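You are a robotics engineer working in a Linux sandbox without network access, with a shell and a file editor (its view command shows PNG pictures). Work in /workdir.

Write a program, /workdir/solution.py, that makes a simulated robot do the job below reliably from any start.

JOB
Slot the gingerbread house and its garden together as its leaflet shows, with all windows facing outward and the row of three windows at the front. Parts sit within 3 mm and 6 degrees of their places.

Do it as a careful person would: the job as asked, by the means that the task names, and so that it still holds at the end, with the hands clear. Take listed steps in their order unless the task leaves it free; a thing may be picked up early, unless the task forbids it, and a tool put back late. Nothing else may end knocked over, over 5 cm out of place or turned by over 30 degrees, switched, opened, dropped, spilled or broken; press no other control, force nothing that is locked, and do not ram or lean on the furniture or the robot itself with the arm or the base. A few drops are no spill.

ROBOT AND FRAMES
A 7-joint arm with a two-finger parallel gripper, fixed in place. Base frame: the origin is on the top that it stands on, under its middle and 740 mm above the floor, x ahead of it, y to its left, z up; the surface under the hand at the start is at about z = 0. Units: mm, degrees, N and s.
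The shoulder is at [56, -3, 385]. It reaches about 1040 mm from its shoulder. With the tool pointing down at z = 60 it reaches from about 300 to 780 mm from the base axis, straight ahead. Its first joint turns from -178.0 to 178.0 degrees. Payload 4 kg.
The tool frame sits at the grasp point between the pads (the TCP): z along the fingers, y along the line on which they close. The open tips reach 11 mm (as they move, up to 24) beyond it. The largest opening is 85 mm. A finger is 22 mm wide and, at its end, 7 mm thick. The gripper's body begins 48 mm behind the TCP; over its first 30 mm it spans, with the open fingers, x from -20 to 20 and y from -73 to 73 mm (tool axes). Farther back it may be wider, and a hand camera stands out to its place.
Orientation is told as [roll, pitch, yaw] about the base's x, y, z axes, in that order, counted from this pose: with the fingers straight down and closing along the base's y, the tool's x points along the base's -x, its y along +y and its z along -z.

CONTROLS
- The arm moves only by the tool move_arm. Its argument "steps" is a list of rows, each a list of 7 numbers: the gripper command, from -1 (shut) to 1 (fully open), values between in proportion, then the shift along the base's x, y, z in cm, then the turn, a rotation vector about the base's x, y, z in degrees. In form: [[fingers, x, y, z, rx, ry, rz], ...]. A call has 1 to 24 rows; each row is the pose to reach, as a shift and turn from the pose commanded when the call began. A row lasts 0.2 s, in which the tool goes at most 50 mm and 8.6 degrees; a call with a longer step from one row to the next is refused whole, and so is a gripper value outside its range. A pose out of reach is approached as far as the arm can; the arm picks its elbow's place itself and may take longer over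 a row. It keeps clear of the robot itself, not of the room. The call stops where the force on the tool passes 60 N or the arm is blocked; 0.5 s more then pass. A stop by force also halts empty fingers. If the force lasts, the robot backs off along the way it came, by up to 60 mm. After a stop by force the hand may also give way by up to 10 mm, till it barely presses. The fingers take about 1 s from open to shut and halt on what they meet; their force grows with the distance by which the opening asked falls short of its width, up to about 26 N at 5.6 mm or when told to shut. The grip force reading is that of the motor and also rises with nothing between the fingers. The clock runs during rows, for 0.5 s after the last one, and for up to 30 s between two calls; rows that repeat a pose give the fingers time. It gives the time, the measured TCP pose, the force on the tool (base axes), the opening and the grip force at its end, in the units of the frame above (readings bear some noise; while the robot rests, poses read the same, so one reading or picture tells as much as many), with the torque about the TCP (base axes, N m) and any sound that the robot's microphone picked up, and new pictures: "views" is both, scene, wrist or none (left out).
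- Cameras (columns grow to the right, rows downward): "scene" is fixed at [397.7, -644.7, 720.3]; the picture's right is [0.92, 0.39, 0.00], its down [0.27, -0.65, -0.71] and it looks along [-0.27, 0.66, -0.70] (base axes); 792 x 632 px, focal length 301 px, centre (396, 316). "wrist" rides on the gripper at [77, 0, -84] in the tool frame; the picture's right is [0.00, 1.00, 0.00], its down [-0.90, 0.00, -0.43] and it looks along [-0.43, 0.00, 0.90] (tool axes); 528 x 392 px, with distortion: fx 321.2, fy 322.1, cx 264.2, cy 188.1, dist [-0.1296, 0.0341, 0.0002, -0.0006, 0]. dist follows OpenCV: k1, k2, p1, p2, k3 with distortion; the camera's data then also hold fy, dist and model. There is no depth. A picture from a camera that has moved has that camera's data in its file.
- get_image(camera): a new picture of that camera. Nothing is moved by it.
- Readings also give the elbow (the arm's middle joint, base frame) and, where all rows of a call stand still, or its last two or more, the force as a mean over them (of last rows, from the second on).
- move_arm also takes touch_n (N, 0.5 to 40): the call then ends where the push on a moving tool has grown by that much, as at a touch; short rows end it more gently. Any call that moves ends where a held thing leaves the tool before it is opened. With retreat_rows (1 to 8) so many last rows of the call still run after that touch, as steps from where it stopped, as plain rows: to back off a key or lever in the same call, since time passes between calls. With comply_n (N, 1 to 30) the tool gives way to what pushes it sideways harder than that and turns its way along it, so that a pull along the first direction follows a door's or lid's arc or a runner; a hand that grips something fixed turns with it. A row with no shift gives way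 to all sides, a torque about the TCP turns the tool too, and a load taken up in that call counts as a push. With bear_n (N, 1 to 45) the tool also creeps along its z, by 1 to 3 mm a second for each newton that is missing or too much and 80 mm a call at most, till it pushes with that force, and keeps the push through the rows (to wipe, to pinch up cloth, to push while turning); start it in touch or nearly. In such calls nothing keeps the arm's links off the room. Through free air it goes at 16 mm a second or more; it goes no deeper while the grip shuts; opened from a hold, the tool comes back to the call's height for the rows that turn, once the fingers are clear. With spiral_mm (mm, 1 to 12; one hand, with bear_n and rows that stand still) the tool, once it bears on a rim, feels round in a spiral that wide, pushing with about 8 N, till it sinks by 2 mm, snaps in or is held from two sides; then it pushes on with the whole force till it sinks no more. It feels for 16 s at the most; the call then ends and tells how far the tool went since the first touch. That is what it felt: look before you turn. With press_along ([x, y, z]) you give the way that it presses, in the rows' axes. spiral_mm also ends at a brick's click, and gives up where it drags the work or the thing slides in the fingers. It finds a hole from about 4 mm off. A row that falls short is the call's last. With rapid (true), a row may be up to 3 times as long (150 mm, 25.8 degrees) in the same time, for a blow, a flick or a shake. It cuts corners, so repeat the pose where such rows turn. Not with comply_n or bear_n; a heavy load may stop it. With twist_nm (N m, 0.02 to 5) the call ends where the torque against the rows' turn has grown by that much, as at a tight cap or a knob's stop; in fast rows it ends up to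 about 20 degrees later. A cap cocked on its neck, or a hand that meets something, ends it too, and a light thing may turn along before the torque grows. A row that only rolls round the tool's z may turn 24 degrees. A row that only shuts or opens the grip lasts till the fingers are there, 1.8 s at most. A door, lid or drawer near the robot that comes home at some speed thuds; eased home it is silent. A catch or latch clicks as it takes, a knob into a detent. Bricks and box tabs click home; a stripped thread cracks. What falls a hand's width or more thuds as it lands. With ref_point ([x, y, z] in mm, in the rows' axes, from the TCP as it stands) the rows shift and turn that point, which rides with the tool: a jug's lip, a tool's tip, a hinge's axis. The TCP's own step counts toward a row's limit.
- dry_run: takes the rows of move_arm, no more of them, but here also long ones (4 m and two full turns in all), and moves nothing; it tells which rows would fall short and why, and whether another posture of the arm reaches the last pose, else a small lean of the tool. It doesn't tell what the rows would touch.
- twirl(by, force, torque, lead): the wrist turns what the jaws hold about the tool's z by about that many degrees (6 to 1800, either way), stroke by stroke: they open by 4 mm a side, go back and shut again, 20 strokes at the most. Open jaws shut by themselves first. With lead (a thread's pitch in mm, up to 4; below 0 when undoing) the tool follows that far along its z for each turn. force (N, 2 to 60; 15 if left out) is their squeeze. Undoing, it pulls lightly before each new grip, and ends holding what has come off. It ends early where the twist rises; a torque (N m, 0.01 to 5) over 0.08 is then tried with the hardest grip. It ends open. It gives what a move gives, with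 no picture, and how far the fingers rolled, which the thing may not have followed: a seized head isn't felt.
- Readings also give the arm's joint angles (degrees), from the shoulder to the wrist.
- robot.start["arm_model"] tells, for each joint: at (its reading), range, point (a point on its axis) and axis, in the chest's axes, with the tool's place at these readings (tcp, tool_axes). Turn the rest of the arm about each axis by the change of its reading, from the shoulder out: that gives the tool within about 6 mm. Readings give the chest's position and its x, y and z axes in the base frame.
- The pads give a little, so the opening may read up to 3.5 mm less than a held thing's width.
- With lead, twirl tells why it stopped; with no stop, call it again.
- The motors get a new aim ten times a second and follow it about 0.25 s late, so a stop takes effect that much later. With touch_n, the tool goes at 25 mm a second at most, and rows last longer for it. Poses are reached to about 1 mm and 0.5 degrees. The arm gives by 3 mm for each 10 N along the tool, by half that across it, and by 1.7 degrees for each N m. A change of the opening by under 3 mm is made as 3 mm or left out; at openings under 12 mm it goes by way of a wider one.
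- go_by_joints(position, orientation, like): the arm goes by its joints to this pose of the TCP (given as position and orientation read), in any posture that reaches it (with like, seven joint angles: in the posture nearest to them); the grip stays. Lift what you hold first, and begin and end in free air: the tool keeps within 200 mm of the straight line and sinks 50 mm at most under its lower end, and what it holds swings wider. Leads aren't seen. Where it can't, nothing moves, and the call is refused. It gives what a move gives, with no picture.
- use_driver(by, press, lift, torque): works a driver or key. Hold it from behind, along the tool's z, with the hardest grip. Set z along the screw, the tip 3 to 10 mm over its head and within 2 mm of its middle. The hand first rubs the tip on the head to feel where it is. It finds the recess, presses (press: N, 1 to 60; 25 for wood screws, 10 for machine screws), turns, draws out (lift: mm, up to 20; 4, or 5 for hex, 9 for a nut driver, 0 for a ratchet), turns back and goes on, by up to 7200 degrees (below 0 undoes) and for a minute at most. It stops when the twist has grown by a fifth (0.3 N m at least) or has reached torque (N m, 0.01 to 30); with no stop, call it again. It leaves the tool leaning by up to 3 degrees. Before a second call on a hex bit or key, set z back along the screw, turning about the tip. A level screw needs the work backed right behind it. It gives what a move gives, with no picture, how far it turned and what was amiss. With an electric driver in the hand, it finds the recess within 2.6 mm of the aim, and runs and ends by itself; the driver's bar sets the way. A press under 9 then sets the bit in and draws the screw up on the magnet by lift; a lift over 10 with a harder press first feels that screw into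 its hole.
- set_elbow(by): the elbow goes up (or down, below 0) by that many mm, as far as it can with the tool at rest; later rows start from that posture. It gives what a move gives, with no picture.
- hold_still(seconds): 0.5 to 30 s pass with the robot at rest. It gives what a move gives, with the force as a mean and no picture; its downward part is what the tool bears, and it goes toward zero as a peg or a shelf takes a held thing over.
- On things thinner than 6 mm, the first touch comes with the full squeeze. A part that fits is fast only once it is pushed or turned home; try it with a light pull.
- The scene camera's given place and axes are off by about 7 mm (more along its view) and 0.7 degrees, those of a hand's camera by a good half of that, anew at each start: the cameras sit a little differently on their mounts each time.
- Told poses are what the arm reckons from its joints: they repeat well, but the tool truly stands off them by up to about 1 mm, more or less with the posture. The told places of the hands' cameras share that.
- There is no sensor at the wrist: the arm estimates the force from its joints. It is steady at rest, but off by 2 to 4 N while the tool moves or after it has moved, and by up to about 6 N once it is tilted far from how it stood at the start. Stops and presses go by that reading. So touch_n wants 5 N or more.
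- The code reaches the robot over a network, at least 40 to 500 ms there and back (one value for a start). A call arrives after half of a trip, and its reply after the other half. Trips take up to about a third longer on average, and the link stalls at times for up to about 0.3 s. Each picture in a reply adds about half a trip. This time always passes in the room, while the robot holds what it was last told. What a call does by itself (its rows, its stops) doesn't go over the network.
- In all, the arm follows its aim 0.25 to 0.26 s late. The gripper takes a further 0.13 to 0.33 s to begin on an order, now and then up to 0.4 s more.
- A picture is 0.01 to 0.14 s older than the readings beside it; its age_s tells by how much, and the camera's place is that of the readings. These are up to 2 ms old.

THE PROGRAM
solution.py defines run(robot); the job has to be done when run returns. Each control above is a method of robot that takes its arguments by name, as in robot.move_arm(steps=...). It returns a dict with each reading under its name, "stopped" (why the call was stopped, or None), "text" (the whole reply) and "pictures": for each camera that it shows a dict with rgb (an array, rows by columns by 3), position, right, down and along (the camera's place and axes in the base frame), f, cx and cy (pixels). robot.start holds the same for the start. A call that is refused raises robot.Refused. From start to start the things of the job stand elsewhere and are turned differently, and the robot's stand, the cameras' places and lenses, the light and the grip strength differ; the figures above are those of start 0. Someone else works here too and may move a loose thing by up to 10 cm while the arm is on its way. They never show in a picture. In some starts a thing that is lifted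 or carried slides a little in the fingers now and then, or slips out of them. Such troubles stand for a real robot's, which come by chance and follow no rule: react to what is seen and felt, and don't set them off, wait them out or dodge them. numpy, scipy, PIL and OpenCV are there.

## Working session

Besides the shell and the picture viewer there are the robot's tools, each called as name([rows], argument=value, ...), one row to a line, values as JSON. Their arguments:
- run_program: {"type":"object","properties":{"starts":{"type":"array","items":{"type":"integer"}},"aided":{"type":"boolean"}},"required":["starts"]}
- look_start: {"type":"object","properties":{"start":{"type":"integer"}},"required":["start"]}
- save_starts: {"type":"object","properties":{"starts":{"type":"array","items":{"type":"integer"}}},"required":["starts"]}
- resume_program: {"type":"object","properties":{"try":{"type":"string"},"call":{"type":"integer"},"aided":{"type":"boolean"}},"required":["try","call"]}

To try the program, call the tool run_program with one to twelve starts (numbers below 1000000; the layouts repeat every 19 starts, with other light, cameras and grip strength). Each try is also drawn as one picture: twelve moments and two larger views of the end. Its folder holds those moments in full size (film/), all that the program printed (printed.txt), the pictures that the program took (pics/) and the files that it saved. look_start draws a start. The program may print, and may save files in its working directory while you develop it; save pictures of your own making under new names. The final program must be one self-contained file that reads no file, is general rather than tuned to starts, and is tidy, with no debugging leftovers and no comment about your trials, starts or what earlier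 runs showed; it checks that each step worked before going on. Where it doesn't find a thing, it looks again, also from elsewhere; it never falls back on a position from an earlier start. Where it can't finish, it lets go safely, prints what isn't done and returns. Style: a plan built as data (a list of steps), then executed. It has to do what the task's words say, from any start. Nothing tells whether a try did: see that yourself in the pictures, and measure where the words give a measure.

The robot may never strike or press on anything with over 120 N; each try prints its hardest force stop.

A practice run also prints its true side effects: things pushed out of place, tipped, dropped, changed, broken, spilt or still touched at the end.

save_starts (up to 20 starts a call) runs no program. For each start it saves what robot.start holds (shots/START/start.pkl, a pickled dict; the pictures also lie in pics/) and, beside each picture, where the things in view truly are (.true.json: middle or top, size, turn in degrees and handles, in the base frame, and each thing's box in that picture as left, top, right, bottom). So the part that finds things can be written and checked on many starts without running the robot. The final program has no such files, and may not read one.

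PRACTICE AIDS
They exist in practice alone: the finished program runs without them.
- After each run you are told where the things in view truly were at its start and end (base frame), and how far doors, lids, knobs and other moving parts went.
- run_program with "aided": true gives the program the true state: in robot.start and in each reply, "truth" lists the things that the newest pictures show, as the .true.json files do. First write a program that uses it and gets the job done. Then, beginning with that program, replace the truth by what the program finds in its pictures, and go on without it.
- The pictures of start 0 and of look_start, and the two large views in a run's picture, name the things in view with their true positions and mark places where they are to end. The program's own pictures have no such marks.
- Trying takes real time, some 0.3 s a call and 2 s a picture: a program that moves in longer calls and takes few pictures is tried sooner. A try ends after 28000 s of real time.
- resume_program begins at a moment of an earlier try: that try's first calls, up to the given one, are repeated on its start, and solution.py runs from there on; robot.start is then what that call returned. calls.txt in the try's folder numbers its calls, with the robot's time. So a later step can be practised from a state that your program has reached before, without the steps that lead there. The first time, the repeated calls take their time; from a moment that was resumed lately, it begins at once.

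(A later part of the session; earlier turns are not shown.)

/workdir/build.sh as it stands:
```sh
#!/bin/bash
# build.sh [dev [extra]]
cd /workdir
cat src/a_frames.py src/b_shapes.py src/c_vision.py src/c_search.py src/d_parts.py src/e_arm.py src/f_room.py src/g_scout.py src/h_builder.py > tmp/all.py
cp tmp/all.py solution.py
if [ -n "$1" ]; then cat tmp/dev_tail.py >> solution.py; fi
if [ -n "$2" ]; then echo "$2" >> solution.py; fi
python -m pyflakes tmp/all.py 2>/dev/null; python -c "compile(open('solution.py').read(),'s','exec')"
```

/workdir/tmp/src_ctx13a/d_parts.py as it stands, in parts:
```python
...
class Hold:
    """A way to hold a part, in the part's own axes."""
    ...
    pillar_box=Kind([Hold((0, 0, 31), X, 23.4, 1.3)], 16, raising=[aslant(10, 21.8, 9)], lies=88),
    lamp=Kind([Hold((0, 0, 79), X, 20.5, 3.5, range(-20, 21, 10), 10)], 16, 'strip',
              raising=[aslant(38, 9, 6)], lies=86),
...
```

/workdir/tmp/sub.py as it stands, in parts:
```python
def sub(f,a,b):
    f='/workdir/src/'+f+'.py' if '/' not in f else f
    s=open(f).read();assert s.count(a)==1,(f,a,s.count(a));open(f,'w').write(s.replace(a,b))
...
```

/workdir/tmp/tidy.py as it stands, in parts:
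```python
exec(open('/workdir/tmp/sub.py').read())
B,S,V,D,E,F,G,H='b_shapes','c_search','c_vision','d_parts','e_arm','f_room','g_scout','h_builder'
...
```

```bash
cd /workdir && cat src/h_builder.py
```

```text
# ---------------------------------------------------------------- building

STEPS = {step.name: step for step in PLAN}
STILL = (.2, .6, .2, .5, .2, .6)    # how far a part may be from where it was gripped, in the tool's axes
SLID = (4, .6, 5, .6, 7, .6)
PECKS = ((0, 0), (0, .5), (0, -.5), (1, 0), (-1, 0), (0, .9), (0, -.9))


class Builder(Scout):
    """Carries out the steps of the plan."""

    def __init__(self, robot):
        super().__init__(robot)
        self.placed, self.origins = {}, {}
        self.first_grasp = None

    def assemble(self, step):
        for _ in range(5):
            try:
                self.put_back()
                if self.base.lost:
                    self.find_again(self.base)
                part = self.pick(step)
                self.insert(step)
                self.release(step)
                if step.snug:
                    self.press_home(step, part)
                self.check(step, part)
                return
            except Missing:
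                raise
            except Trouble as trouble:
                print(f'{step.name}: {trouble}')
        raise Trouble(f"the {step.name} wouldn't go in")

    def withdraw(self):
        """Set down what the hand still holds, and lift it clear."""
        for _ in range(2):
            with suppress(Trouble):
                self.put_back()
        self.arm.rise()

    # taking a part

    def loose(self, kind):
        return [part for part in self.room.all(kind) if part not in self.placed.values()]

    def handling(self, step, part, place):
        return plan_handling(self.room, part, place, self.entry(step), step.approach)

    def choose(self, step):
        """Of parts that are alike, take the one that leaves the best handling for all of them."""
        steps = [other for other in PLAN if other.kind == step.kind and other.name not in self.placed]
        parts = self.loose(step.kind)
        for part in parts:
            if part.lost:
                self.find_again(part)
        parts = [part for part in parts if part.holder is self.base] or parts
        choices = [[self.handling(other, part, part.pose) for other, part in zip(steps, order)]
                   for order in permutations(parts)]
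        best = min(choices, key=lambda choice: choice[0].cost + sum(min(later.cost, 1000) for later in choice[1:]))[0]
        return best.part or parts[0]

    def inspect(self, part):
        """See that a part and the loose things near it are where they were, and which way it faces."""
        trims, sides = KINDS[part.kind].trims, (0, 180) if KINDS[part.kind].trims or part.holder else (0, 90, 180, 270)
        for _ in range(3):
            view = self.look_closely(part, heading(part.pose[:3, 1]) + np.array(sides), 55 if trims else 65)
            there = self.track(part, view)
            for thing in self.room.things:
                if thing is not part and self.in_plain_view(thing, view) and not self.track(thing, view):
                    self.find_again(thing)
            if not there:
                self.find_again(part)
            elif not trims or has_fallen(part.pose) or self.read_trim(part, view):
                return
            else:
                sides = (0,)

    def read_trim(self, part, view):
        """Tell by its trim which way a part faces, and which wall it is. Returns whether the picture settles that."""
        side = unit(apply(inv(part.pose), view.camera[:3, 3]))[1]
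        if abs(side) < .2:
            return False
        towards = part.pose @ turn(180 * Z * (side > 0))
        twins = [twin for kind in KINDS[part.kind].trims for twin in self.loose(kind)]
        contrasts = [trim_contrast(view, twin.shape, towards) for twin in twins]
        if max(contrasts) < 1.35:
            part.pose = towards @ turn(180 * Z)
            return len(twins) == 1
        twin = twins[np.argmax(contrasts)]
        part.pose, part.kind, twin.kind = towards, twin.kind, part.kind
        return True

    def look_closely(self, part, bearings, dip):
        self.arm.opening = 0
        return self.look_at(part.middle + part.shape.radius / 4 * Z, 260 + part.shape.radius * .7, bearings, dip)

    def in_plain_view(self, thing, view):
        if thing.holder or not KINDS[thing.kind].holds:
            return False
        points = apply(thing.pose, thing.shape.spot[:40])
        nearest = view.trace(unit(points - view.camera[:3, 3]), [(thing.shape, thing.pose)] + self.room.scene(thing))[1]
        return (view.shows(view.project(points)) & (nearest == 0)).mean() > .9

    def pick(self, step):
        part = self.choose(step)
        self.inspect(part)
        if part.kind != step.kind:
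            part = self.choose(step)
            self.inspect(part)
        for _ in range(3):
            if not has_fallen(part.pose) and self.handling(step, part, part.pose).cost < np.inf:
                break
            self.shunt(step, part)
            self.inspect(part)
        else:
            raise Trouble("it won't stand")
        self.take(self.handling(step, part, part.pose), step.marks[0] + 10 if part.holder is self.base else 25)
        return part

    def shunt(self, step, part):
        """Set a part down anew, as no grasp suits both it and its seat: standing, or else lying another way."""
        standing = self.spots(part, self.holder_of(part.kind), rest_of(part.kind), 360 // KINDS[part.kind].likeness)
        handling, goal = self.best_move(part, standing, lambda spot: self.handling(step, part, spot).cost)
        if not goal and has_fallen(part.pose):
            lying = self.spots(part, None, shift(*-part.middle[:2], 0) @ part.pose, 360)
            handling, goal = self.best_move(part, lying, lambda spot: min(
                (plan_handling(self.room, part, spot, later.pose).cost for later in standing[:3]), default=np.inf))
        self.take(handling, 25, goal)
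        self.put_back()

    def spots(self, part, holder, rest, turns):
        """The part as it could be set down: turned where it is, or at a place that has come free."""
        places = [place_of(place.pose) for place in (part, *reversed(self.origins.values())) if place.holder is holder]
        poses = [shift(x, y, 0) @ turn((yaw + more) * Z) @ rest
                 for x, y, yaw in places for more in range(0, turns, 180 if holder else 45)]
        return [Thing(part.kind, pose, holder) for pose in poses
                if self.room.vacant(apply(pose, 1.1 * part.shape.cloud)[:, :2], part, holder).all()]

    def best_move(self, part, goals, onward):
        """A handling and a goal that cost little, counting what it costs to go onward from there."""
        least, best = np.inf, (Handling(np.inf), None)
        for goal in goals:
            handling = plan_handling(self.room, part, part.pose, goal.pose)
            cost = handling.cost + (onward(goal.pose) if handling.cost < least else 0)
            if cost < least:
                least, best = cost, (handling, goal)
            if least < 12:
                break
        return best

    def take(self, handling, lift, origin=None):
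        """Grip a part and lift it. Its origin is where it may be set down again, if not where it is."""
        if handling.cost == np.inf:
            raise Trouble('the hand has no room to take it and put it in')
        part, hold, grasp = handling.part, handling.hold, handling.grasp
        seen = part.pose = part.pose @ handling.turned
        up = way_up(seen)
        self.arm.opening = hold.opening
        self.travel(shift(hold.hover * up) @ seen @ grasp)
        for attempt in range(4):
            view = self.view()
            if not self.track(part, view, 1.2, seen):
                self.move([shift(hold.hover * up) @ seen @ grasp], speed=.3)
                raise Trouble("it isn't where it was")
            off = six_of(inv(view.tool) @ part.pose @ grasp)
            if attempt == 3 or (abs(off) < (1.2, .6, 1.2, 1.5, 2, 1.5)).all():
                break
            aim = part.pose @ grasp @ inv(view.tool) @ self.arm.aim
            self.move([shift(8 * up) @ aim, aim], speed=.3, hold=1, look=True)
        self.squeeze(hold)
        self.grasp = self.first_grasp = grasp @ inv(motion(off * (1, 0, 1, 0, 1, 0)))
        if origin or part.holder is not self.base:
            self.origins[part] = origin or Thing(part.kind, self.arm.aim @ inv(self.grasp), part.holder)
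        self.held, self.hold, part.holder = part, hold, None
        self.move([shift(lift * up) @ self.arm.aim], speed=.15, hold=1, look=True)
        self.check_held(self.view())

    def squeeze(self, hold):
        """Close the fingers till they hold the part lightly."""
        for harder in (0, 0, .1, .1, .2, .3, .4, .6, .9, 1.3, 1.8, 2.4):
            self.arm.follow([], hold=5, opening=hold.width - hold.bite - harder)
            if self.arm.grips(hold.force):
                return
            self.arm.follow([], hold=3, opening=hold.opening)
        self.arm.rise()
        raise Trouble('the fingers closed on nothing')

    def see_held(self, view):
        """Note how the part sits in the fingers. Returns whether the picture shows that."""
        part, pinch, due = self.held, self.grasp @ shift(14 * Z), view.tool @ inv(self.grasp)
        others, play = self.room.scene(part), about(pinch, SLID)
        found = fit([view], part.shape, due, about(pinch, STILL), others, (4, 2), play=play)
        if found.quality < .6:
            slid = hunt([view], part.shape, due, play, others, play)
            if slid.quality > max(found.quality + .33, .5):
                found, self.grasp = slid, inv(slid.pose) @ view.tool
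            if found is slid or found.quality < .5:
                self.check_grip()
        part.pose = found.pose
        return found.quality > .25

    def check_held(self, view):
        """One picture tells too little about a part that has slid far, so that has to be gripped anew."""
        before = self.grasp
        seen, slips = self.see_held(view), [six_of(inv(grasp) @ self.grasp) for grasp in (before, self.first_grasp)]
        if not seen or any(norm(slip[:3]) > far or norm(slip[3:]) > 3 + far for slip, far in zip(slips, (4, 10))):
            raise Trouble('it has slid in the fingers')

    def put_back(self):
        """Set a held part down at its origin, feeling for the groove or hole there."""
        if not self.held:
            return
        part, origin, self.grasp = self.held, self.origins[self.held], self.first_grasp
        up = way_up(origin.pose)
        self.travel(shift(35 * up) @ origin.pose @ self.grasp)
        self.see_held(self.view())
        for aside in (0, 0, 1, -1, 2, -2, 3, -3) if origin.holder else (0, 0):
            above = shift(15 * up) @ origin.pose @ shift(aside * Y)
            self.descend(above @ inv(part.pose) @ self.arm.aim, origin.pose, .15)
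            self.see_held(self.view())
            if self.enter(origin.pose, (7,)):
                break
        self.let_go()
        part.pose, part.holder = origin.pose, origin.holder
        self.arm.rise()

    # putting it in

    def seat(self, step):
        """Where a part belongs, given how the parts that carry it stand."""
        seat = self.base.pose @ step.seat
        due, real = [], []
        for name in step.hosts:
            if name in self.placed:
                host = inv(step.seat) @ STEPS[name].seat
                contact = inv(host)[:3, 3] * (1, 0, 1)
                due.append(apply(host, contact))
                real.append(apply(inv(seat) @ self.placed[name].pose, contact))
        if not due:
            return seat
        yaw = (heading(real[-1] - real[0]) - heading(due[-1] - due[0]) + 180) % 360 - 180
        return seat @ shift(np.mean(real, 0) - np.mean(due, 0)) @ turn(yaw * Z)

    def entry(self, step):
        """Where the hand brings a part to."""
        return self.seat(step) @ step.leaning

    def see_seat(self, step, view):
        """Bring the base and the step's hosts up to date: first as one body, then one by one."""
        hosts = [self.placed[name] for name in step.hosts]
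        self.room.move(self.base, upright('base', self.base.pose))
        base = fit([view], self.base.shape, self.base.pose, (1.5, 1.5, .5, .15, .15, .4),
                   self.room.scene(self.base, *hosts), (8, 3, 2), riders=[(host.shape, host.pose) for host in hosts])
        if base.edges < .45 and base.count > 60:
            self.base.lost = True
            raise Trouble("the base isn't where it was")
        self.room.move(self.base, base.pose)
        for name, host in zip(step.hosts, hosts):
            found = fit([view], host.shape, host.pose, (.5, .5, .3, .25, .15, .8), self.room.scene(host), (4, 2),
                        self.seat(STEPS[name]))
            host.pose = found.pose if found.quality > .3 else host.pose

    def measure(self, step):
        """From a new picture: the seat, and the held part's pose as told from it."""
        view = self.view()
        self.check_held(view)
        self.see_seat(step, view)
        return self.entry(step), inv(self.entry(step)) @ self.held.pose

    def insert(self, step):
        self.travel(self.entry(step) @ shift(step.way[0]) @ self.grasp)
        for offset in step.approach[1:]:
            seat, pose = self.measure(step)
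            self.descend(seat @ shift(offset) @ inv(seat @ pose) @ self.arm.aim, seat, .25)
        for peck in PECKS:
            self.line_up(step, shift(*peck, step.marks[0]))
            top = self.arm.aim
            if self.enter(self.entry(step), step.marks[1:], step.snug):
                return
            self.descend(top, seat, .15)
        raise Trouble("it won't enter its seat")

    def descend(self, aim, seat, speed):
        """Come to a pose from above, so that the joints lag as they will when the part goes in."""
        self.move([shift(8 * way_up(seat)) @ turn(.15 * Z) @ aim, aim], speed=speed, hold=1, look=True)

    def line_up(self, step, goal):
        """Correct the part's place at the gate. The wrist's joints stick a little, so slight turns are left alone."""
        for gain in (1, .9, .8, .7, .6, .6, .5, 0):
            seat, pose = self.measure(step)
            off = six_of(inv(goal) @ pose)
            off[3:] *= abs(off[3:]) > (.7, .7, max(.4, 20 / (step.span + 5)))
            if not gain or (abs(off) <= np.array((.5, .25, 1, 0, 0, 0)) * (1.6 - .6 * gain)).all():
                return
            self.descend(seat @ goal @ motion(-gain * off) @ inv(seat @ goal) @ self.arm.aim, seat, .12)

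    def enter(self, seat, marks, snug=0):
        """Lower the part from mark to mark and home. Returns whether it kept up with the hand's aim all the way."""
        part, up = self.held, way_up(seat)
        home = shift(up @ (seat - part.pose)[:3, 3] * up) @ self.arm.aim
        for mark in marks + (0,):
            self.arm.follow([shift(mark * up) @ home], speed=.08, hold=1, look=True, touch_n=8)
            seen, height = self.see_held(self.view()), up @ (part.pose - seat)[:3, 3]
            if not seen or height > max(mark + 1.4, 2.5, snug) or angle(part.pose[:3, 2], seat[:3, 2]) > 6:
                return False
        return True

    def release(self, step):
        seat, home, self.held.holder = self.entry(step), self.arm.aim, self.base
        self.let_go()
        self.move([seat @ shift(offset) @ inv(seat) @ home for offset in step.way[::-1]], speed=.3)

    def press_home(self, step, part):
        """Press on a part's top with the shut fingers, a little harder each time, till it is seen to be down."""
        tips = frame(part.shape.high[2] * Z, self.first_grasp[:3, 0], self.first_grasp[:3, 2])
        hand = tips @ shift(-fingertip(0) * Z)
        for beyond in (3, 4.5, 6):
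            above, below = [self.seat(step) @ shift(height * Z) @ hand for height in (20, -beyond)]
            self.arm.opening = 0
            self.travel(above)
            self.arm.follow([below], speed=.08, hold=2)
            self.move([above], speed=.3)
            if self.see_placed(step, part)[2] < 1.6:
                return

    def see_placed(self, step, part):
        """How far a part is from its seat. Unless the first picture shows it there, it is seen from more sides."""
        inward = np.sign((on_base(0, 39, 0) - step.seat)[:2, 3] @ step.seat[:2, 1] + .1)
        views, off = [], None
        for aside in (0, 60, -60, 180):
            before = self.base.pose
            views.append(self.look_closely(part, [heading(inward * self.seat(step)[:3, 1]) + aside], 50))
            self.see_seat(step, views[-1])
            for earlier in views[:-1]:
                earlier.camera = self.base.pose @ inv(before) @ earlier.camera
            seat, others = self.seat(step), self.room.scene(part)
            found = fit(views, part.shape, seat, (.4, .4, 2, 2, 2, 1.5), others, (6, 3, 2))
            if found.quality < .6:
                found = max(found, hunt(views, part.shape, seat @ shift(5 * Z), (3, 3, 6, 5, 5, 5), others),
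                            key=lambda other: other.quality + .15 * (other is found))
            if found.quality > .45:
                part.pose, off = found.pose, six_of(inv(seat) @ found.pose)
                if norm(off[:3]) < 2 and norm(off[3:]) < 4:
                    break
        if off is None:
            part.lost = True
            raise Trouble("it isn't in its place")
        return off

    def check(self, step, part):
        off = self.see_placed(step, part)
        if norm(off[:3]) > 2.8 or norm(off[3:]) > 5.5:
            raise Trouble("it doesn't sit in its place")
        self.placed[step.name] = part


def run(robot):
    builder = Builder(robot)
    try:
        builder.survey()
        for step in PLAN:
            builder.assemble(step)
    except (Trouble, robot.Refused) as trouble:
        print('Not done:', ', '.join(step.name for step in PLAN if step.name not in builder.placed), f'({trouble})')
    builder.withdraw()
```

resume_program(try="046_start1059", call=546, aided=true)

```text
start 1059: the program ran to its end; ended at 1379 s after 128 calls; force stops 0; side effects: none; picture: runs/048_start1059/film.png
truly, at the start (base frame, mm): gingerbread base middle [331.0, 289.0, 12.0], turned 86.0 degrees; gingerbread gable middle [256.0, -133.0, 95.0], turned 83.0 degrees; gingerbread gable middle [275.0, 22.0, 95.0], turned 83.0 degrees; gingerbread front wall middle [350.0, -147.0, 60.0], turned 83.0 degrees; gingerbread back wall middle [369.0, 12.0, 60.0], turned 83.0 degrees; gingerbread roof middle [356.0, 524.0, 14.0], turned 94.0 degrees; chimney stack middle [484.0, 484.0, 15.0], turned 70.0 degrees; wafer chimney pot middle [313.0, 633.0, 15.0], turned 104.0 degrees; biscuit railing middle [511.0, -186.0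, 24.0], turned 83.0 degrees; gingerbread roof middle [216.0, 560.0, 14.0], turned 88.0 degrees; chimney stack middle [533.0, 286.0, 15.0], turned 1.0 degrees; wafer chimney pot middle [462.0, 626.0, 15.0], turned 105.0 degrees; biscuit railing middle [523.0, -87.0, 24.0], turned 83.0 degrees; iced biscuit door middle [535.0, 12.0, 39.0], turned 83.0 degrees; gingerbread bay window middle [495.0, 696.0, 28.0], turned 17.0 degrees; tree trunk biscuit middle [442.0, -133.0, 43.0], turned 83.0 degrees
truly, at the end (base frame, mm): gingerbread base middle [331.0, 289.0, 12.0], turned 86.0 degrees; gingerbread gable middle [287.0, 239.0, 102.0], turned 176.0 degrees; gingerbread gable middle [295.0, 346.0, 102.0], turned -4.0 degrees; gingerbread front wall middle [339.0, 288.0, 79.0], turned 86.0 degrees; gingerbread back wall middle [243.0, 297.0, 79.0], turned -94.0 degrees; gingerbread roof middle [250.0, 296.0, 161.0], turned -94.0 degrees; liquorice lamp post middle [277.0, 723.0, 55.0], turned 85.0 degrees; marzipan post box middle [190.0, 742.0, 26.0], turned -58.0 degrees; sweet block middle [327.0, 718.0, 9.0], turned 85.0 degrees; gingerbread house leaflet middle [28.0, 475.0, 133.0], turned 90.0 degrees
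24.5: 24.8/0.0 24.8/0.1 24.8/0.1 24.8/0.0
24: 24.4/1.5 24.8/1.0 24.4/1.9 24.4/1.6
23.6: 24.4/2.6 24.0/0.1 24.0/0.1 24.0/0.0
23.2: 23.6/1.6 23.6/1.0 24.0/0.7 23.6/1.8
22.8: 23.6/1.2 23.6/2.7 23.6/1.5 23.6/2.9
22.4: 23.6/3.4 23.2/3.8 23.2/1.7 23.2/1.4
22.1: 23.2/2.7 22.8/3.6 22.8/2.2 23.2/1.7
20: 22.4/8.0 22.4/8.2 22.4/6.1 22.4/7.4
```

```bash
cd /workdir && cat src/e_arm.py
```

```text
# ---------------------------------------------------------------- the arm

FULL_OPENING = 85.2
MAST = np.array([-65, 120])     # it stands on the robot's foot


class Trouble(Exception):
    """Something didn't go as planned."""


class Missing(Trouble):
    """A thing can't be found anywhere."""

    def __init__(self, kind):
        super().__init__(f"a {kind.replace('_', ' ')} is nowhere to be seen")


class Linkage:
    """The arm with its elbow held up. A posture is: swing, lean, bend, twist, wrist and roll."""

    LOW = np.array([-165, -60, 14, -130, 10, -168])
    HIGH = np.array([118, 110, 143, 130, 112, 168])

    def __init__(self, start):
        model = start['arm_model']
        points = np.array([*model['point'], model['tcp']]) @ np.array(start['chest axes']) + start['chest position']
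        self.shoulder = np.r_[points[0, :2], points[1, 2]]
        self.upper, self.fore, self.hand = norm(points[[3, 5, 7]] - points[[1, 3, 5]])

    def posture(self, tool):
        wrist = apply(tool, -self.hand * Z) - self.shoulder
        cosine = (wrist @ wrist - self.upper ** 2 - self.fore ** 2) / (2 * self.upper * self.fore)
        bend = np.arccos(np.clip(cosine, -1, 1))
        lean = angle(wrist, Z) - heading((self.upper + self.fore * np.cos(bend), self.fore * np.sin(bend)))
        forearm = turn(heading(wrist) * Z) @ turn((lean + np.degrees(bend)) * Y)
        rest = forearm[:3, :3].T @ tool[:3, :3]
        return np.array([heading(wrist), lean, np.degrees(bend), heading(rest[:, 2]), angle(rest[:, 2], Z),
                         heading(rest[2] * [1, -1, 0])])

    def elbow(self, posture):
        """The elbow's pose, with z along the forearm."""
        swing, lean, bend = posture[:3]
        return shift(self.shoulder) @ turn(swing * Z) @ turn(lean * Y) @ shift(self.upper * Z) @ turn(bend * Y)

    def tool(self, posture):
        twist, wrist, roll = posture[3:]
        return (self.elbow(posture) @ shift(self.fore * Z) @ turn(twist * Z) @ turn(wrist * Y) @ turn((roll + 180) * Z)
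                @ shift(self.hand * Z))

    def strain(self, tool):
        """What speaks against a pose: joints near their ends, or the arm near the mast."""
        posture = self.posture(tool)
        to_mast = norm(apply(tool, [0 * Z, -self.hand * Z])[:, :2] - MAST).min()
        margin = np.minimum(posture - self.LOW, self.HIGH - posture)
        if margin.min() < 0 or to_mast < 170:
            return np.inf
        nearness = np.maximum(1 - np.r_[margin, to_mast - 215] / (25, 10, 12, 70, 15, 10, 60), 0)
        return (nearness ** 2).sum() * 4 + abs(posture[5]) / 200

    def near_mast(self, tool):
        posture = self.posture(tool)
        return posture[0] > 95 or norm(self.elbow(posture)[:2, 3] - MAST) < 162

    def nearest(self, tool):
        """The pose itself, or one near it if it is out of reach."""
        return self.tool(np.clip(self.posture(tool), self.LOW, self.HIGH))

    def sweep(self, a, b, pace):
        """Poses from a to b along which every joint turns evenly, by so many degrees at the most."""
        first, last = self.posture(a), self.posture(b)
        count = int((abs(last - first) / (1, 1, 1, 2, 2, 3)).max() / pace) + 1
        return [self.tool(posture) for posture in np.linspace(first, last, count + 1)[1:-1]] + [b]


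class Arm:
    """Moves the tool by poses, and keeps the last reply."""

    def __init__(self, robot):
        self.robot, self.reply = robot, robot.start
        self.linkage = Linkage(robot.start)
        self.aim, self.opening = self.pose, FULL_OPENING

    @property
    def pose(self):
        return tool_pose(self.reply)

    def follow(self, poses, speed=1., hold=0, opening=None, look=False, **options):
        """Go through the poses in straight lines. Returns whether nothing stopped the arm."""
        self.opening = self.opening if opening is None else min(opening, FULL_OPENING)
        fingers, rows = 2 * self.opening / FULL_OPENING - 1, [self.aim]
        for pose in poses:
            start, way = rows[-1], six_of(inv(rows[-1]) @ pose)
            count = int(max(norm(way[:3]) / 45, norm(way[3:]) / 8) / speed) + 1
            rows += [blend(start, pose, k / count) for k in range(1, count + 1)]
        rows = rows[1:] + rows[-1:] * hold
        for first in range(0, len(rows), 20):
            batch = rows[first:first + 20]
            steps = [[fingers, *(row - self.aim)[:3, 3] / 10, *six_of(row @ inv(self.aim))[3:]] for row in batch]
            if look and first + 20 >= len(rows):
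                options['views'] = 'wrist'
            self.reply = self.robot.move_arm(steps=np.array(steps).tolist(), **options)
            if not self._arrived(batch[-1]):
                return False
        return True

    def swing(self, goal):
        """Go by the joints, which keeps the elbow up. Returns whether nothing stopped the arm.

        Near the mast the robot might choose a way of its own, so the way is given pose by pose there.
        """
        for pose in self.linkage.sweep(self.aim, goal, 45):
            way = self.linkage.sweep(self.aim, pose, 3)
            near = [k for k, tool in enumerate([self.aim] + way) if self.linkage.near_mast(tool)]
            if near and not self.follow(way[:near[-1] + 1], speed=.7):
                return False
            if len(way) not in near and not self._go_by_joints(pose):
                return False
        return True

    def rise(self):
        self.follow([shift(65 * Z) @ self.aim], speed=.3)

    def grips(self, least):
        """Whether the grip force is above this. Near it the noise of one reading is too great, so more are taken."""
        forces = [self.reply['grasp_force']]
        while len(forces) < 5 and abs(np.mean(forces) - least) < .8 / len(forces) ** .5:
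            self.follow([], hold=1)
            forces.append(self.reply['grasp_force'])
        return np.mean(forces) > least

    def _go_by_joints(self, pose):
        swing, lean, bend, twist, wrist, roll = self.linkage.posture(pose)
        orientation = Rotation.from_matrix((pose @ inv(TOOL_DOWN))[:3, :3]).as_euler('xyz', degrees=True)
        try:
            self.reply = self.robot.go_by_joints(position=pose[:3, 3].tolist(), orientation=orientation.tolist(),
                                                 like=[swing, lean, 0, bend, -twist, wrist, -roll])
        except self.robot.Refused:
            return self.follow(self.linkage.sweep(self.aim, pose, 3), speed=.7)
        return self._arrived(pose)

    def _arrived(self, pose):
        arrived = not self.reply['stopped'] and norm((self.pose - pose)[:3, 3]) < 6
        self.aim = pose if arrived else self.pose
        return arrived
```

```bash
cd /workdir && cat tmp/res.py && cat tmp/dev_tail.py | head -90 && python - <<'E'
exec(open('tmp/sub.py').read())
sub('src/d_parts.py',"Hold((0, 0, 79), X, 20.5, 3.5, range(-20, 21, 10), 10)","Hold((0, 0, 79), X, 19.7, .8, range(-20, 21, 10), 11, force=1.35)")
E
grep -n "lamp=" -A1 src/d_parts.py
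```

```text
# res.py run step [names...] -> extra line for build.sh; prints the call number on stderr
import sys,pickle,base64,numpy as np
run,step=sys.argv[1:3];d=pickle.load(open(f'/workdir/runs/{run}/fits.pkl','rb'))['snap'][step]
st=pickle.load(open(f"/workdir/shots/{int(run.split('start')[1])%19}/start.pkl",'rb'))
st={k:v for k,v in st.items() if k not in('text','truth')};st['pictures']={'wrist':{k:v for k,v in st['pictures']['wrist'].items() if k!='rgb'}};d['start']=st
def L(o):
    if isinstance(o,np.ndarray): return o.tolist()
    if isinstance(o,np.generic): return o.item()
    if isinstance(o,dict): return {k:L(v) for k,v in o.items()}
    if isinstance(o,(list,tuple)): return [L(v) for v in o]
    return o
print('call',d['call'],file=sys.stderr);print(f"_resume({base64.b64encode(pickle.dumps(L(d)))!r},{sys.argv[3:] or None})")


# ---- development wrapper
import pickle as _p, time as _t, sys as _s, traceback as _tb
np.set_printoptions(precision=2,suppress=True,linewidth=200)
_FITS=[];_NAME={id(s):k for k,s in SHAPES.items()};_B=[None]
class Rec:
    def __init__(s,r): s.r=r;s.start=r.start;s.Refused=r.Refused;s.shots=[];s.log=[]
    def __getattr__(s,n):
        def f(**k):
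            try: o=getattr(s.r,n)(**k)
            except s.r.Refused as e: _log('  refused',n,str(e)[:80]);raise
            if 'wrist' in (o.get('pictures') or {}): o['shot']=len(s.shots);s.shots.append(o)
            if o.get('stopped'): _log('  STOP',n,o['stopped'][:90],o['wrist_force'],o['width'],o['grasp_force'])
            s.log.append((n,k,{a:b for a,b in o.items() if a not in('pictures','truth')}))
            return o
        return f
_LOG=open('dev.txt','w',buffering=1)
def _log(*a):
    r=_B[0].arm.robot if _B[0] else None
    print(f"[{len(r.log)}|{len(r.shots)-1}|{_B[0].arm.reply['time_s']:.0f}]" if r else '',*a,file=_LOG)
_vi=View.__init__
def _vinit(s,reply,mount,cast): _vi(s,reply,mount,cast);s.shot=reply.get('shot',-1)
View.__init__=_vinit
_fit=fit
def fit(views,shape,start,spread,others=(),spans=(8,3),prior=None,**kw):
    f=_fit(views,shape,start,spread,others,spans,prior,**kw)
    fr=_s._getframe(1)
    while fr.f_code.co_name.startswith('<') or fr.f_code.co_name=='hunt': fr=fr.f_back
    _FITS.append(dict(by=fr.f_code.co_name,shots=[v.shot for v in views],kind=_NAME[id(shape)],start=start,spread=spread,others=[(_NAME[id(a)],b) for a,b in others],riders=[(_NAME[id(a)],b) for a,b in kw.get('riders',())],play=kw.get('play'),spans=spans,prior=prior,pose=f.pose,q=f.quality,e=f.edges,c=f.colours,n=f.count,cov=f.spread))
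    return f
def _wrap(cls,name,after):
    old=getattr(cls,name)
    def new(s,*a,**k):
        n=len(_FITS);t=_t.process_time()
        try: o=old(s,*a,**k)
        except Trouble as e: _log(' !',name,e,[(f['kind'],round(f['q'],2)) for f in _FITS[n:][-5:]]);raise
        after(s,a,o,_FITS[n:],_t.process_time()-t);return o
    setattr(cls,name,new)
_q=lambda F:' '.join(f"{f['kind'][:5]}{f['q']:.2f}/{f['n']}" for f in F)
_wrap(Scout,'calibrate',lambda s,a,o,F,t:_log('calib','cast',np.median(s.casts or [1],0),len(s.casts),six_of(inv(told_mount(s.arm.robot.start))@s.mount),place_of(s.base.pose),sum(f['q']>.5 and f['n']>200 for f in F[len(F)//2:])))
_wrap(Scout,'search',lambda s,a,o,F,t:_log('search',a[0],' '.join(f'{f.quality:.2f}{place_of(f.pose).round().astype(int).tolist()}'.replace(' ','') for f in o[:3]),f'{t:.1f}s'))
_wrap(Scout,'track',lambda s,a,o,F,t:_log('  track',_q(F),six_of(inv(F[0]['start'])@F[0]['pose'])))
_best=lambda F:max(F,key=lambda f:f['q'])
_wrap(Builder,'see_held',lambda s,a,o,F,t:_log('  held',_q(F[:1]),six_of(inv(F[0]['start'])@F[0]['pose']),'F',s.arm.reply['grasp_force'],'h',(inv(s.entry(_ST[0]))@s.held.pose)[2,3].round(1),'Wz',s.arm.reply['wrist_force'][2],*(['SLID' if s.held.pose is not F[0]['pose'] else 'best',round(_best(F[1:])['q'],2),six_of(inv(F[0]['start'])@_best(F[1:])['pose'])] if len(F)>1 else [])))
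_wrap(Builder,'squeeze',lambda s,a,o,F,t:_log('  squeeze',round(a[0].width-s.arm.opening,1),s.arm.reply['grasp_force'],s.arm.reply['width'],'tilt',round(angle(s.arm.aim[:3,2],-Z)*np.sign(-s.arm.aim[2,0])),a[0].width))
_wrap(Builder,'see_seat',lambda s,a,o,F,t:_log('  seat',_q(F),'off',six_of(inv(s.entry(a[0]))@s.held.pose) if s.held else '',*(['hosts',six_of(inv(s.base.pose@a[0].seat)@s.seat(a[0]))[[0,1,2,5]]] if a[0].hosts else [])))
_wrap(Builder,'enter',lambda s,a,o,F,t:_log('  ENTER',o))
_wrap(Builder,'see_placed',lambda s,a,o,F,t:_log('  sits',len(F[-1]['shots']),'views',o))
_wrap(Builder,'shunt',lambda s,a,o,F,t:_log('  SHUNTED',place_of(a[1].pose),t))
_wrap(Builder,'put_back',lambda s,a,o,F,t:F and _log('  PUT BACK'))
_wrap(Builder,'check',lambda s,a,o,F,t:_log('PLACED',a[0].name,_q([_best([f for f in F if f['kind']==a[0].kind])]),six_of(inv(s.base.pose@a[0].seat)@s.placed[a[0].name].pose)))
_wrap(Builder,'choose',lambda s,a,o,F,t:_log('choose',a[0].name,place_of(o.pose),f'{t:.1f}s'))
_ST=[None];_SNAP={};_DROPS=[]
def print(*a,**k):
    import builtins
    if 'file' not in k and _B[0]: _log('PRINT',*a)
    builtins.print(*a,**k)
_tc=trim_contrast
def trim_contrast(*a):
    c=_tc(*a);_log('  trim',round(c,2));return c
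_init=Builder.__init__
def _binit(s,r): _init(s,r);_B[0]=s
Builder.__init__=_binit
_as=Builder.assemble
def _asm(s,step):
    if not set(step.hosts)<=set(s.placed): return
    _ST[0]=step;T=s.room.things;ix=lambda t:T.index(t) if t in T else None
    _SNAP[step.name]=dict(call=len(s.arm.robot.log),mount=s.mount.copy(),things=[(t.kind,t.pose.copy(),ix(t.holder)) for t in T],placed={k:ix(t) for k,t in s.placed.items()},origins={ix(k):(o.pose.copy(),ix(o.holder)) for k,o in s.origins.items()},aim=s.arm.aim.copy(),opening=s.arm.opening)
    try: _as(s,step)
    except Missing as e:
        if _DROPS: print("SKIP",step.name,e);[(s.room.things.remove(t),s.origins.pop(t,0)) for t in s.room.things[:] if t.lost]
        else: raise
    except Trouble as e: print('SKIP',step.name,e)
Builder.assemble=_asm
_run=run
def run(robot):
    r=Rec(robot);t=_t.time()
    try: _run(r)
    except Exception: print(_tb.format_exc()[-300:])
    b=_B[0];print('placed',len(b.placed),'calls',len(r.log),'pics',len(r.shots),'sim',b.arm.reply['time_s'],'real',round(_t.time()-t),'cpu',round(_t.process_time()))
    _p.dump(r.shots,open('shots.pkl','wb'));_p.dump(r.log,open('log.pkl','wb'))
    _p.dump(dict(mount=b.mount,cast=np.median(b.casts or [1],0),snap=_SNAP,fits=_FITS,things=[(t.kind,t.pose) for t in b.room.things],placed={k:t.pose for k,t in b.placed.items()}),open('fits.pkl','wb'))

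def _resume(blob,names=None):
    import base64
    d=_p.loads(base64.b64decode(blob));A=np.array
    def init(s,r):
        now=r.start;r.start=d['start'];_init(s,r);_B[0]=s;r.start=s.arm.reply=now
    def survey(s):
65:    lamp=Kind([Hold((0, 0, 79), X, 19.7, .8, range(-20, 21, 10), 11, force=1.35)], 16, 'strip',
66-              raising=[aslant(38, 9, 6)], lies=86),
```

```bash
cd /workdir && ./build.sh dev "$(python tmp/res.py 046_start83 'lamp post' 'lamp post')" && sed -n '90,120p' tmp/dev_tail.py
```

```text
    def survey(s):
        s.mount=A(d['mount']);T=s.room.things=[Thing(k,A(p)) for k,p,h in d['things']];g=lambda i:None if i is None else T[i]
        for t,(k,p,h) in zip(T,d['things']): t.holder=g(h)
        s.base=T[0];s.room.floor=0;s.placed={k:T[i] for k,i in d['placed'].items()};s.origins={T[i]:Thing(T[i].kind,A(p),g(h)) for i,(p,h) in d['origins'].items()}
        s.arm.aim=A(d['aim']);s.arm.opening=d['opening'];PLAN[:]=[st for st in PLAN if st.name not in s.placed and (names is None or st.name in names)]
    Builder.__init__=init;Builder.survey=survey


def _drop(plan):
    """plan: step name -> (dx, dy, height, lean): let go of the part above its origin (or a table spot), leaning"""
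    old=Builder.insert;_DROPS.append(1)
    def insert(s,step):
        if step.name in plan:
            x,y,h,lean,yaw=plan.pop(step.name);o=s.origins[s.held].pose
            base=shift(x,y,h)@turn(yaw*Z) if norm((x,y))>200 else shift(x,y,h)@o@turn(yaw*Z)
            tool=next(t for l in (lean,lean*.7,lean*.4,0) for sg in (1,-1) for k in range(0,360,45) for t in [base@turn(k*Z)@turn(sg*l*s.hold.across)@s.grasp] if s.arm.linkage.strain(t)<4 and s.room.gaps([t],40,10,s.held,s.grasp).min()>=10)
            s.travel(tool);w=s.arm.opening;s.arm.follow([],hold=5,opening=w+15);s.arm.follow([],hold=5,opening=w);_log('DROPPED',tool[:3,3]);s.check_grip()
        old(s,step)
    Builder.insert=insertcall 602
```

resume_program(try="046_start83", call=602, aided=true)

```text
start 83: the program ran to its end; ended at 1271 s after 47 calls; force stops 0; side effects: none; picture: runs/049_start83/film.png
truly, at the start (base frame, mm): gingerbread base middle [124.0, 378.0, 12.0], turned 137.0 degrees; gingerbread gable middle [336.0, 43.0, 95.0], turned 135.0 degrees; gingerbread gable middle [226.0, 154.0, 95.0], turned 135.0 degrees; gingerbread front wall middle [405.0, 109.0, 60.0], turned 135.0 degrees; gingerbread back wall middle [292.0, 222.0, 60.0], turned 135.0 degrees; gingerbread roof middle [-52.0, 570.0, 14.0], turned 135.0 degrees; chimney stack middle [326.0, 421.0, 15.0], turned -63.0 degrees; wafer chimney pot middle [-9.0, 666.0, 15.0], turned -108.0 degrees; biscuit railing middle [536.0, 211.0, 24.0], turned 135.0 degrees; gingerbread roof middle [-130.0, 494.0, 14.0], turned 136.0 degrees; chimney stack middle [-148.0, 704.0, 15.0], turned 122.0 degrees; wafer chimney pot middle [-219.0, 582.0, 15.0], turned -121.0 degrees; biscuit railing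 middle [466.0, 282.0, 24.0], turned 135.0 degrees; iced biscuit door middle [395.0, 353.0, 39.0], turned 135.0 degrees; gingerbread bay window middle [-6.0, 744.0, 28.0], turned 112.0 degrees; tree trunk biscuit middle [451.0, 190.0, 43.0], turned 135.0 degrees
truly, at the end (base frame, mm): gingerbread base middle [124.0, 378.0, 12.0], turned 138.0 degrees; gingerbread gable middle [137.0, 313.0, 102.0], turned -132.0 degrees; gingerbread gable middle [57.0, 385.0, 102.0], turned -132.0 degrees; gingerbread front wall middle [129.0, 385.0, 79.0], turned 138.0 degrees; gingerbread back wall middle [64.0, 314.0, 79.0], turned -42.0 degrees; gingerbread roof middle [69.0, 319.0, 161.0], turned -42.0 degrees; chimney stack middle [137.0, 314.0, 192.0], turned -42.0 degrees; wafer chimney pot middle [137.0, 314.0, 211.0], turned -76.0 degrees; biscuit railing middle [153.0, 482.0, 31.0], turned -42.0 degrees; gingerbread roof middle [125.0, 379.0, 161.0], turned 138.0 degrees; chimney stack middle [57.0, 386.0, 192.0], turned 138.0 degrees; biscuit railing middle [203.0, 436.0, 31.0], turned -43.0 degrees; iced biscuit door middle [118.0, 409.0, 46.0], turned 138.0 degrees; gingerbread bay window middle [156.0, 382.0, 40.0], turned 138.0 degrees; tree trunk biscuit middle [224.0, 366.0, 50.0], turned 138.0 degrees; tree crown biscuit middle [224.0, 366.0, 64.0], turned -133.0 degrees
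placed 18 calls 47 pics 14 sim 1270.6 real 97 cpu 7
```

```bash
cd /workdir && cat runs/049_start83/dev.txt
```

```text
[0|-1|1191] choose lamp post [-298.97  569.99   57.37] 0.1s
[3|0|1197]   track lamp0.82/44 [-0.47 -0.61  0.02 -0.72 -0.16  0.1 ]
[6|1|1203]   track lamp0.90/82 [ 0.52  0.18  0.18 -0.5  -0.36  0.9 ]
[7|2|1205]   track lamp0.88/132 [ 0.3   0.14  0.51 -0.39 -0.37 -1.05]
[18|2|1220]   squeeze 0.9 2.2 19.0 tilt 19 19.7
[19|3|1222]   held lamp0.79/117 [-0.99  0.34  0.39  0.2   0.28  0.04] F 2.0 h 17.6 Wz -1.1
[23|4|1230]   held lamp0.75/116 [-1.07  0.15  0.43  0.14  0.42  0.08] F 2.0 h 45.0 Wz 1.2
[23|4|1230]   seat base0.74/357 off [-1.78 -0.   44.61  0.67  0.47 -0.09]
[24|5|1232]   held lamp0.69/116 [-1.05  0.18  0.36  0.1   0.42  0.02] F 2.0 h 14.3 Wz 2.8
[24|5|1232]   seat base0.75/369 off [ 0.67 -0.24 14.26  0.01 -0.12 -0.23]
[25|6|1234]   held lamp0.69/116 [-0.96 -0.    0.44  0.    0.41  0.02] F 1.7 h 14.4 Wz 1.8
[25|6|1234]   seat base0.77/381 off [ 0.48  0.1  14.58 -0.06 -0.13 -0.25]
[26|7|1236]   held lamp0.73/113 [-0.7  -0.9   0.55 -0.5   0.27 -0.12] F 1.9 h 8.5 Wz 2.8
[27|8|1237]   held lamp0.05/106 [-0.96 -1.94 -0.69 -1.36  1.27 -0.29] F 1.3 h 5.2 Wz 2.8 SLID 0.74 [ 0.89 -2.64  4.71 -0.87  0.08 -0.05]
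[27|8|1237]   ENTER True
[37|10|1253]   seat base0.66/341 off 
[40|11|1258]   seat base0.73/367 off 
[40|11|1258]   sits 2 views [-0.09  0.13  0.74  0.1  -0.08  0.51]
[43|12|1264]   seat base0.64/342 off 
[46|13|1269]   seat base0.73/375 off 
[46|13|1269]   sits 2 views [ 0.01  0.14  0.97  0.2   0.02 -0.4 ]
[46|13|1269] PLACED lamp post lamp0.69/92 [ 0.01  0.14  0.97  0.2   0.02 -0.4 ]
[47|13|1271] PRINT placed 18 calls 47 pics 14 sim 1270.6 real 97 cpu 7
```

View /workdir/runs/049_start83/film.png

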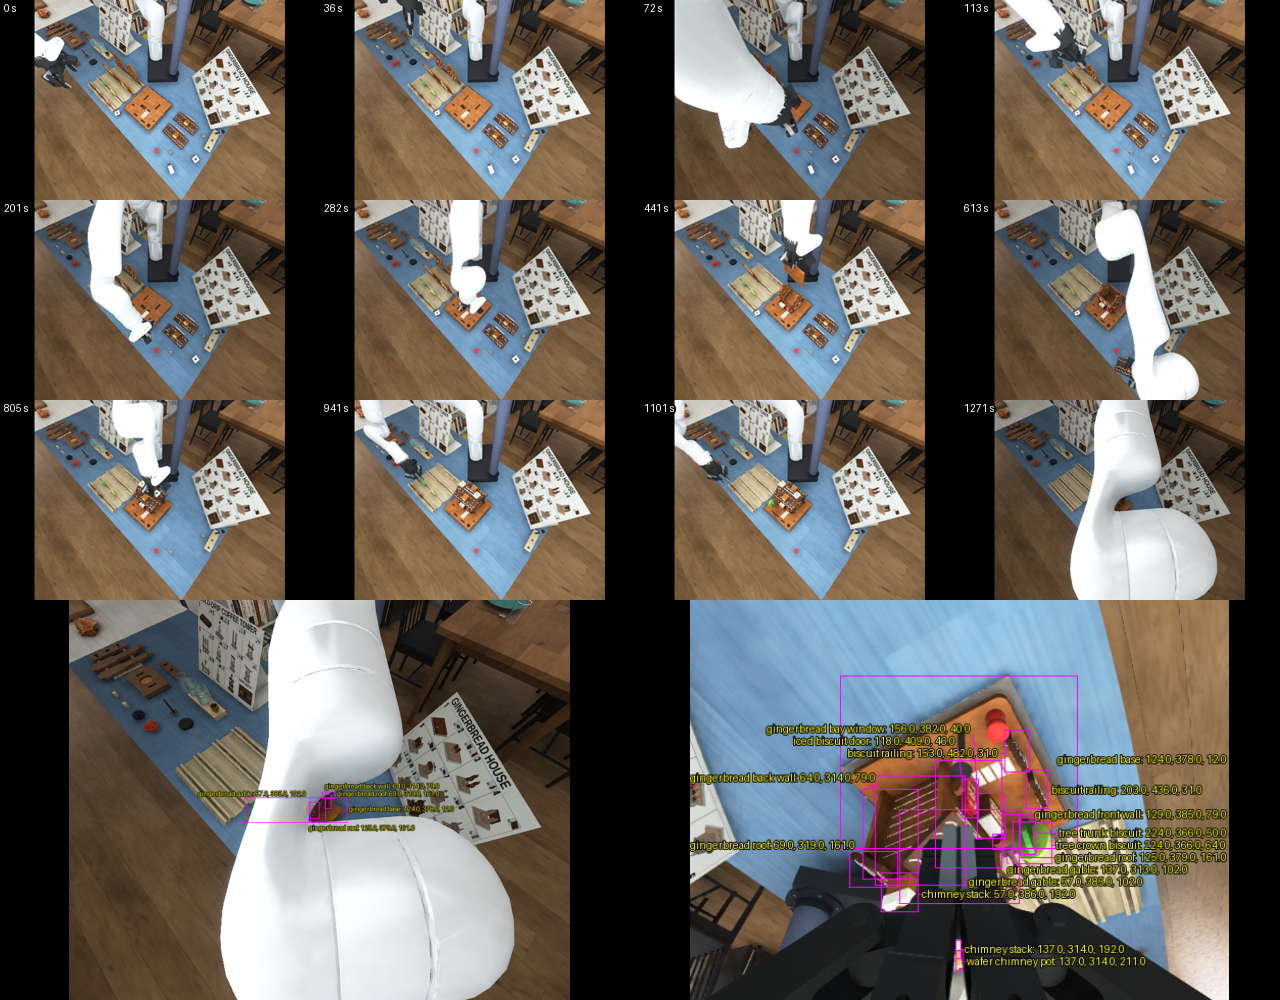

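```bash
cd /workdir && ./build.sh && cp solution.py tmp/solution_v2.py && cp -r src tmp/src_ctx14a && wc -l solution.py && tail -12 solution.py && python -c "import ast;ast.parse(open('solution.py').read())" && awk 'length>120' solution.py | wc -l
```

```text
1820 solution.py
        self.placed[step.name] = part


def run(robot):
    builder = Builder(robot)
    try:
        builder.survey()
        for step in PLAN:
            builder.assemble(step)
    except (Trouble, robot.Refused) as trouble:
        print('Not done:', ', '.join(step.name for step in PLAN if step.name not in builder.placed), f'({trouble})')
    builder.withdraw()
0
```

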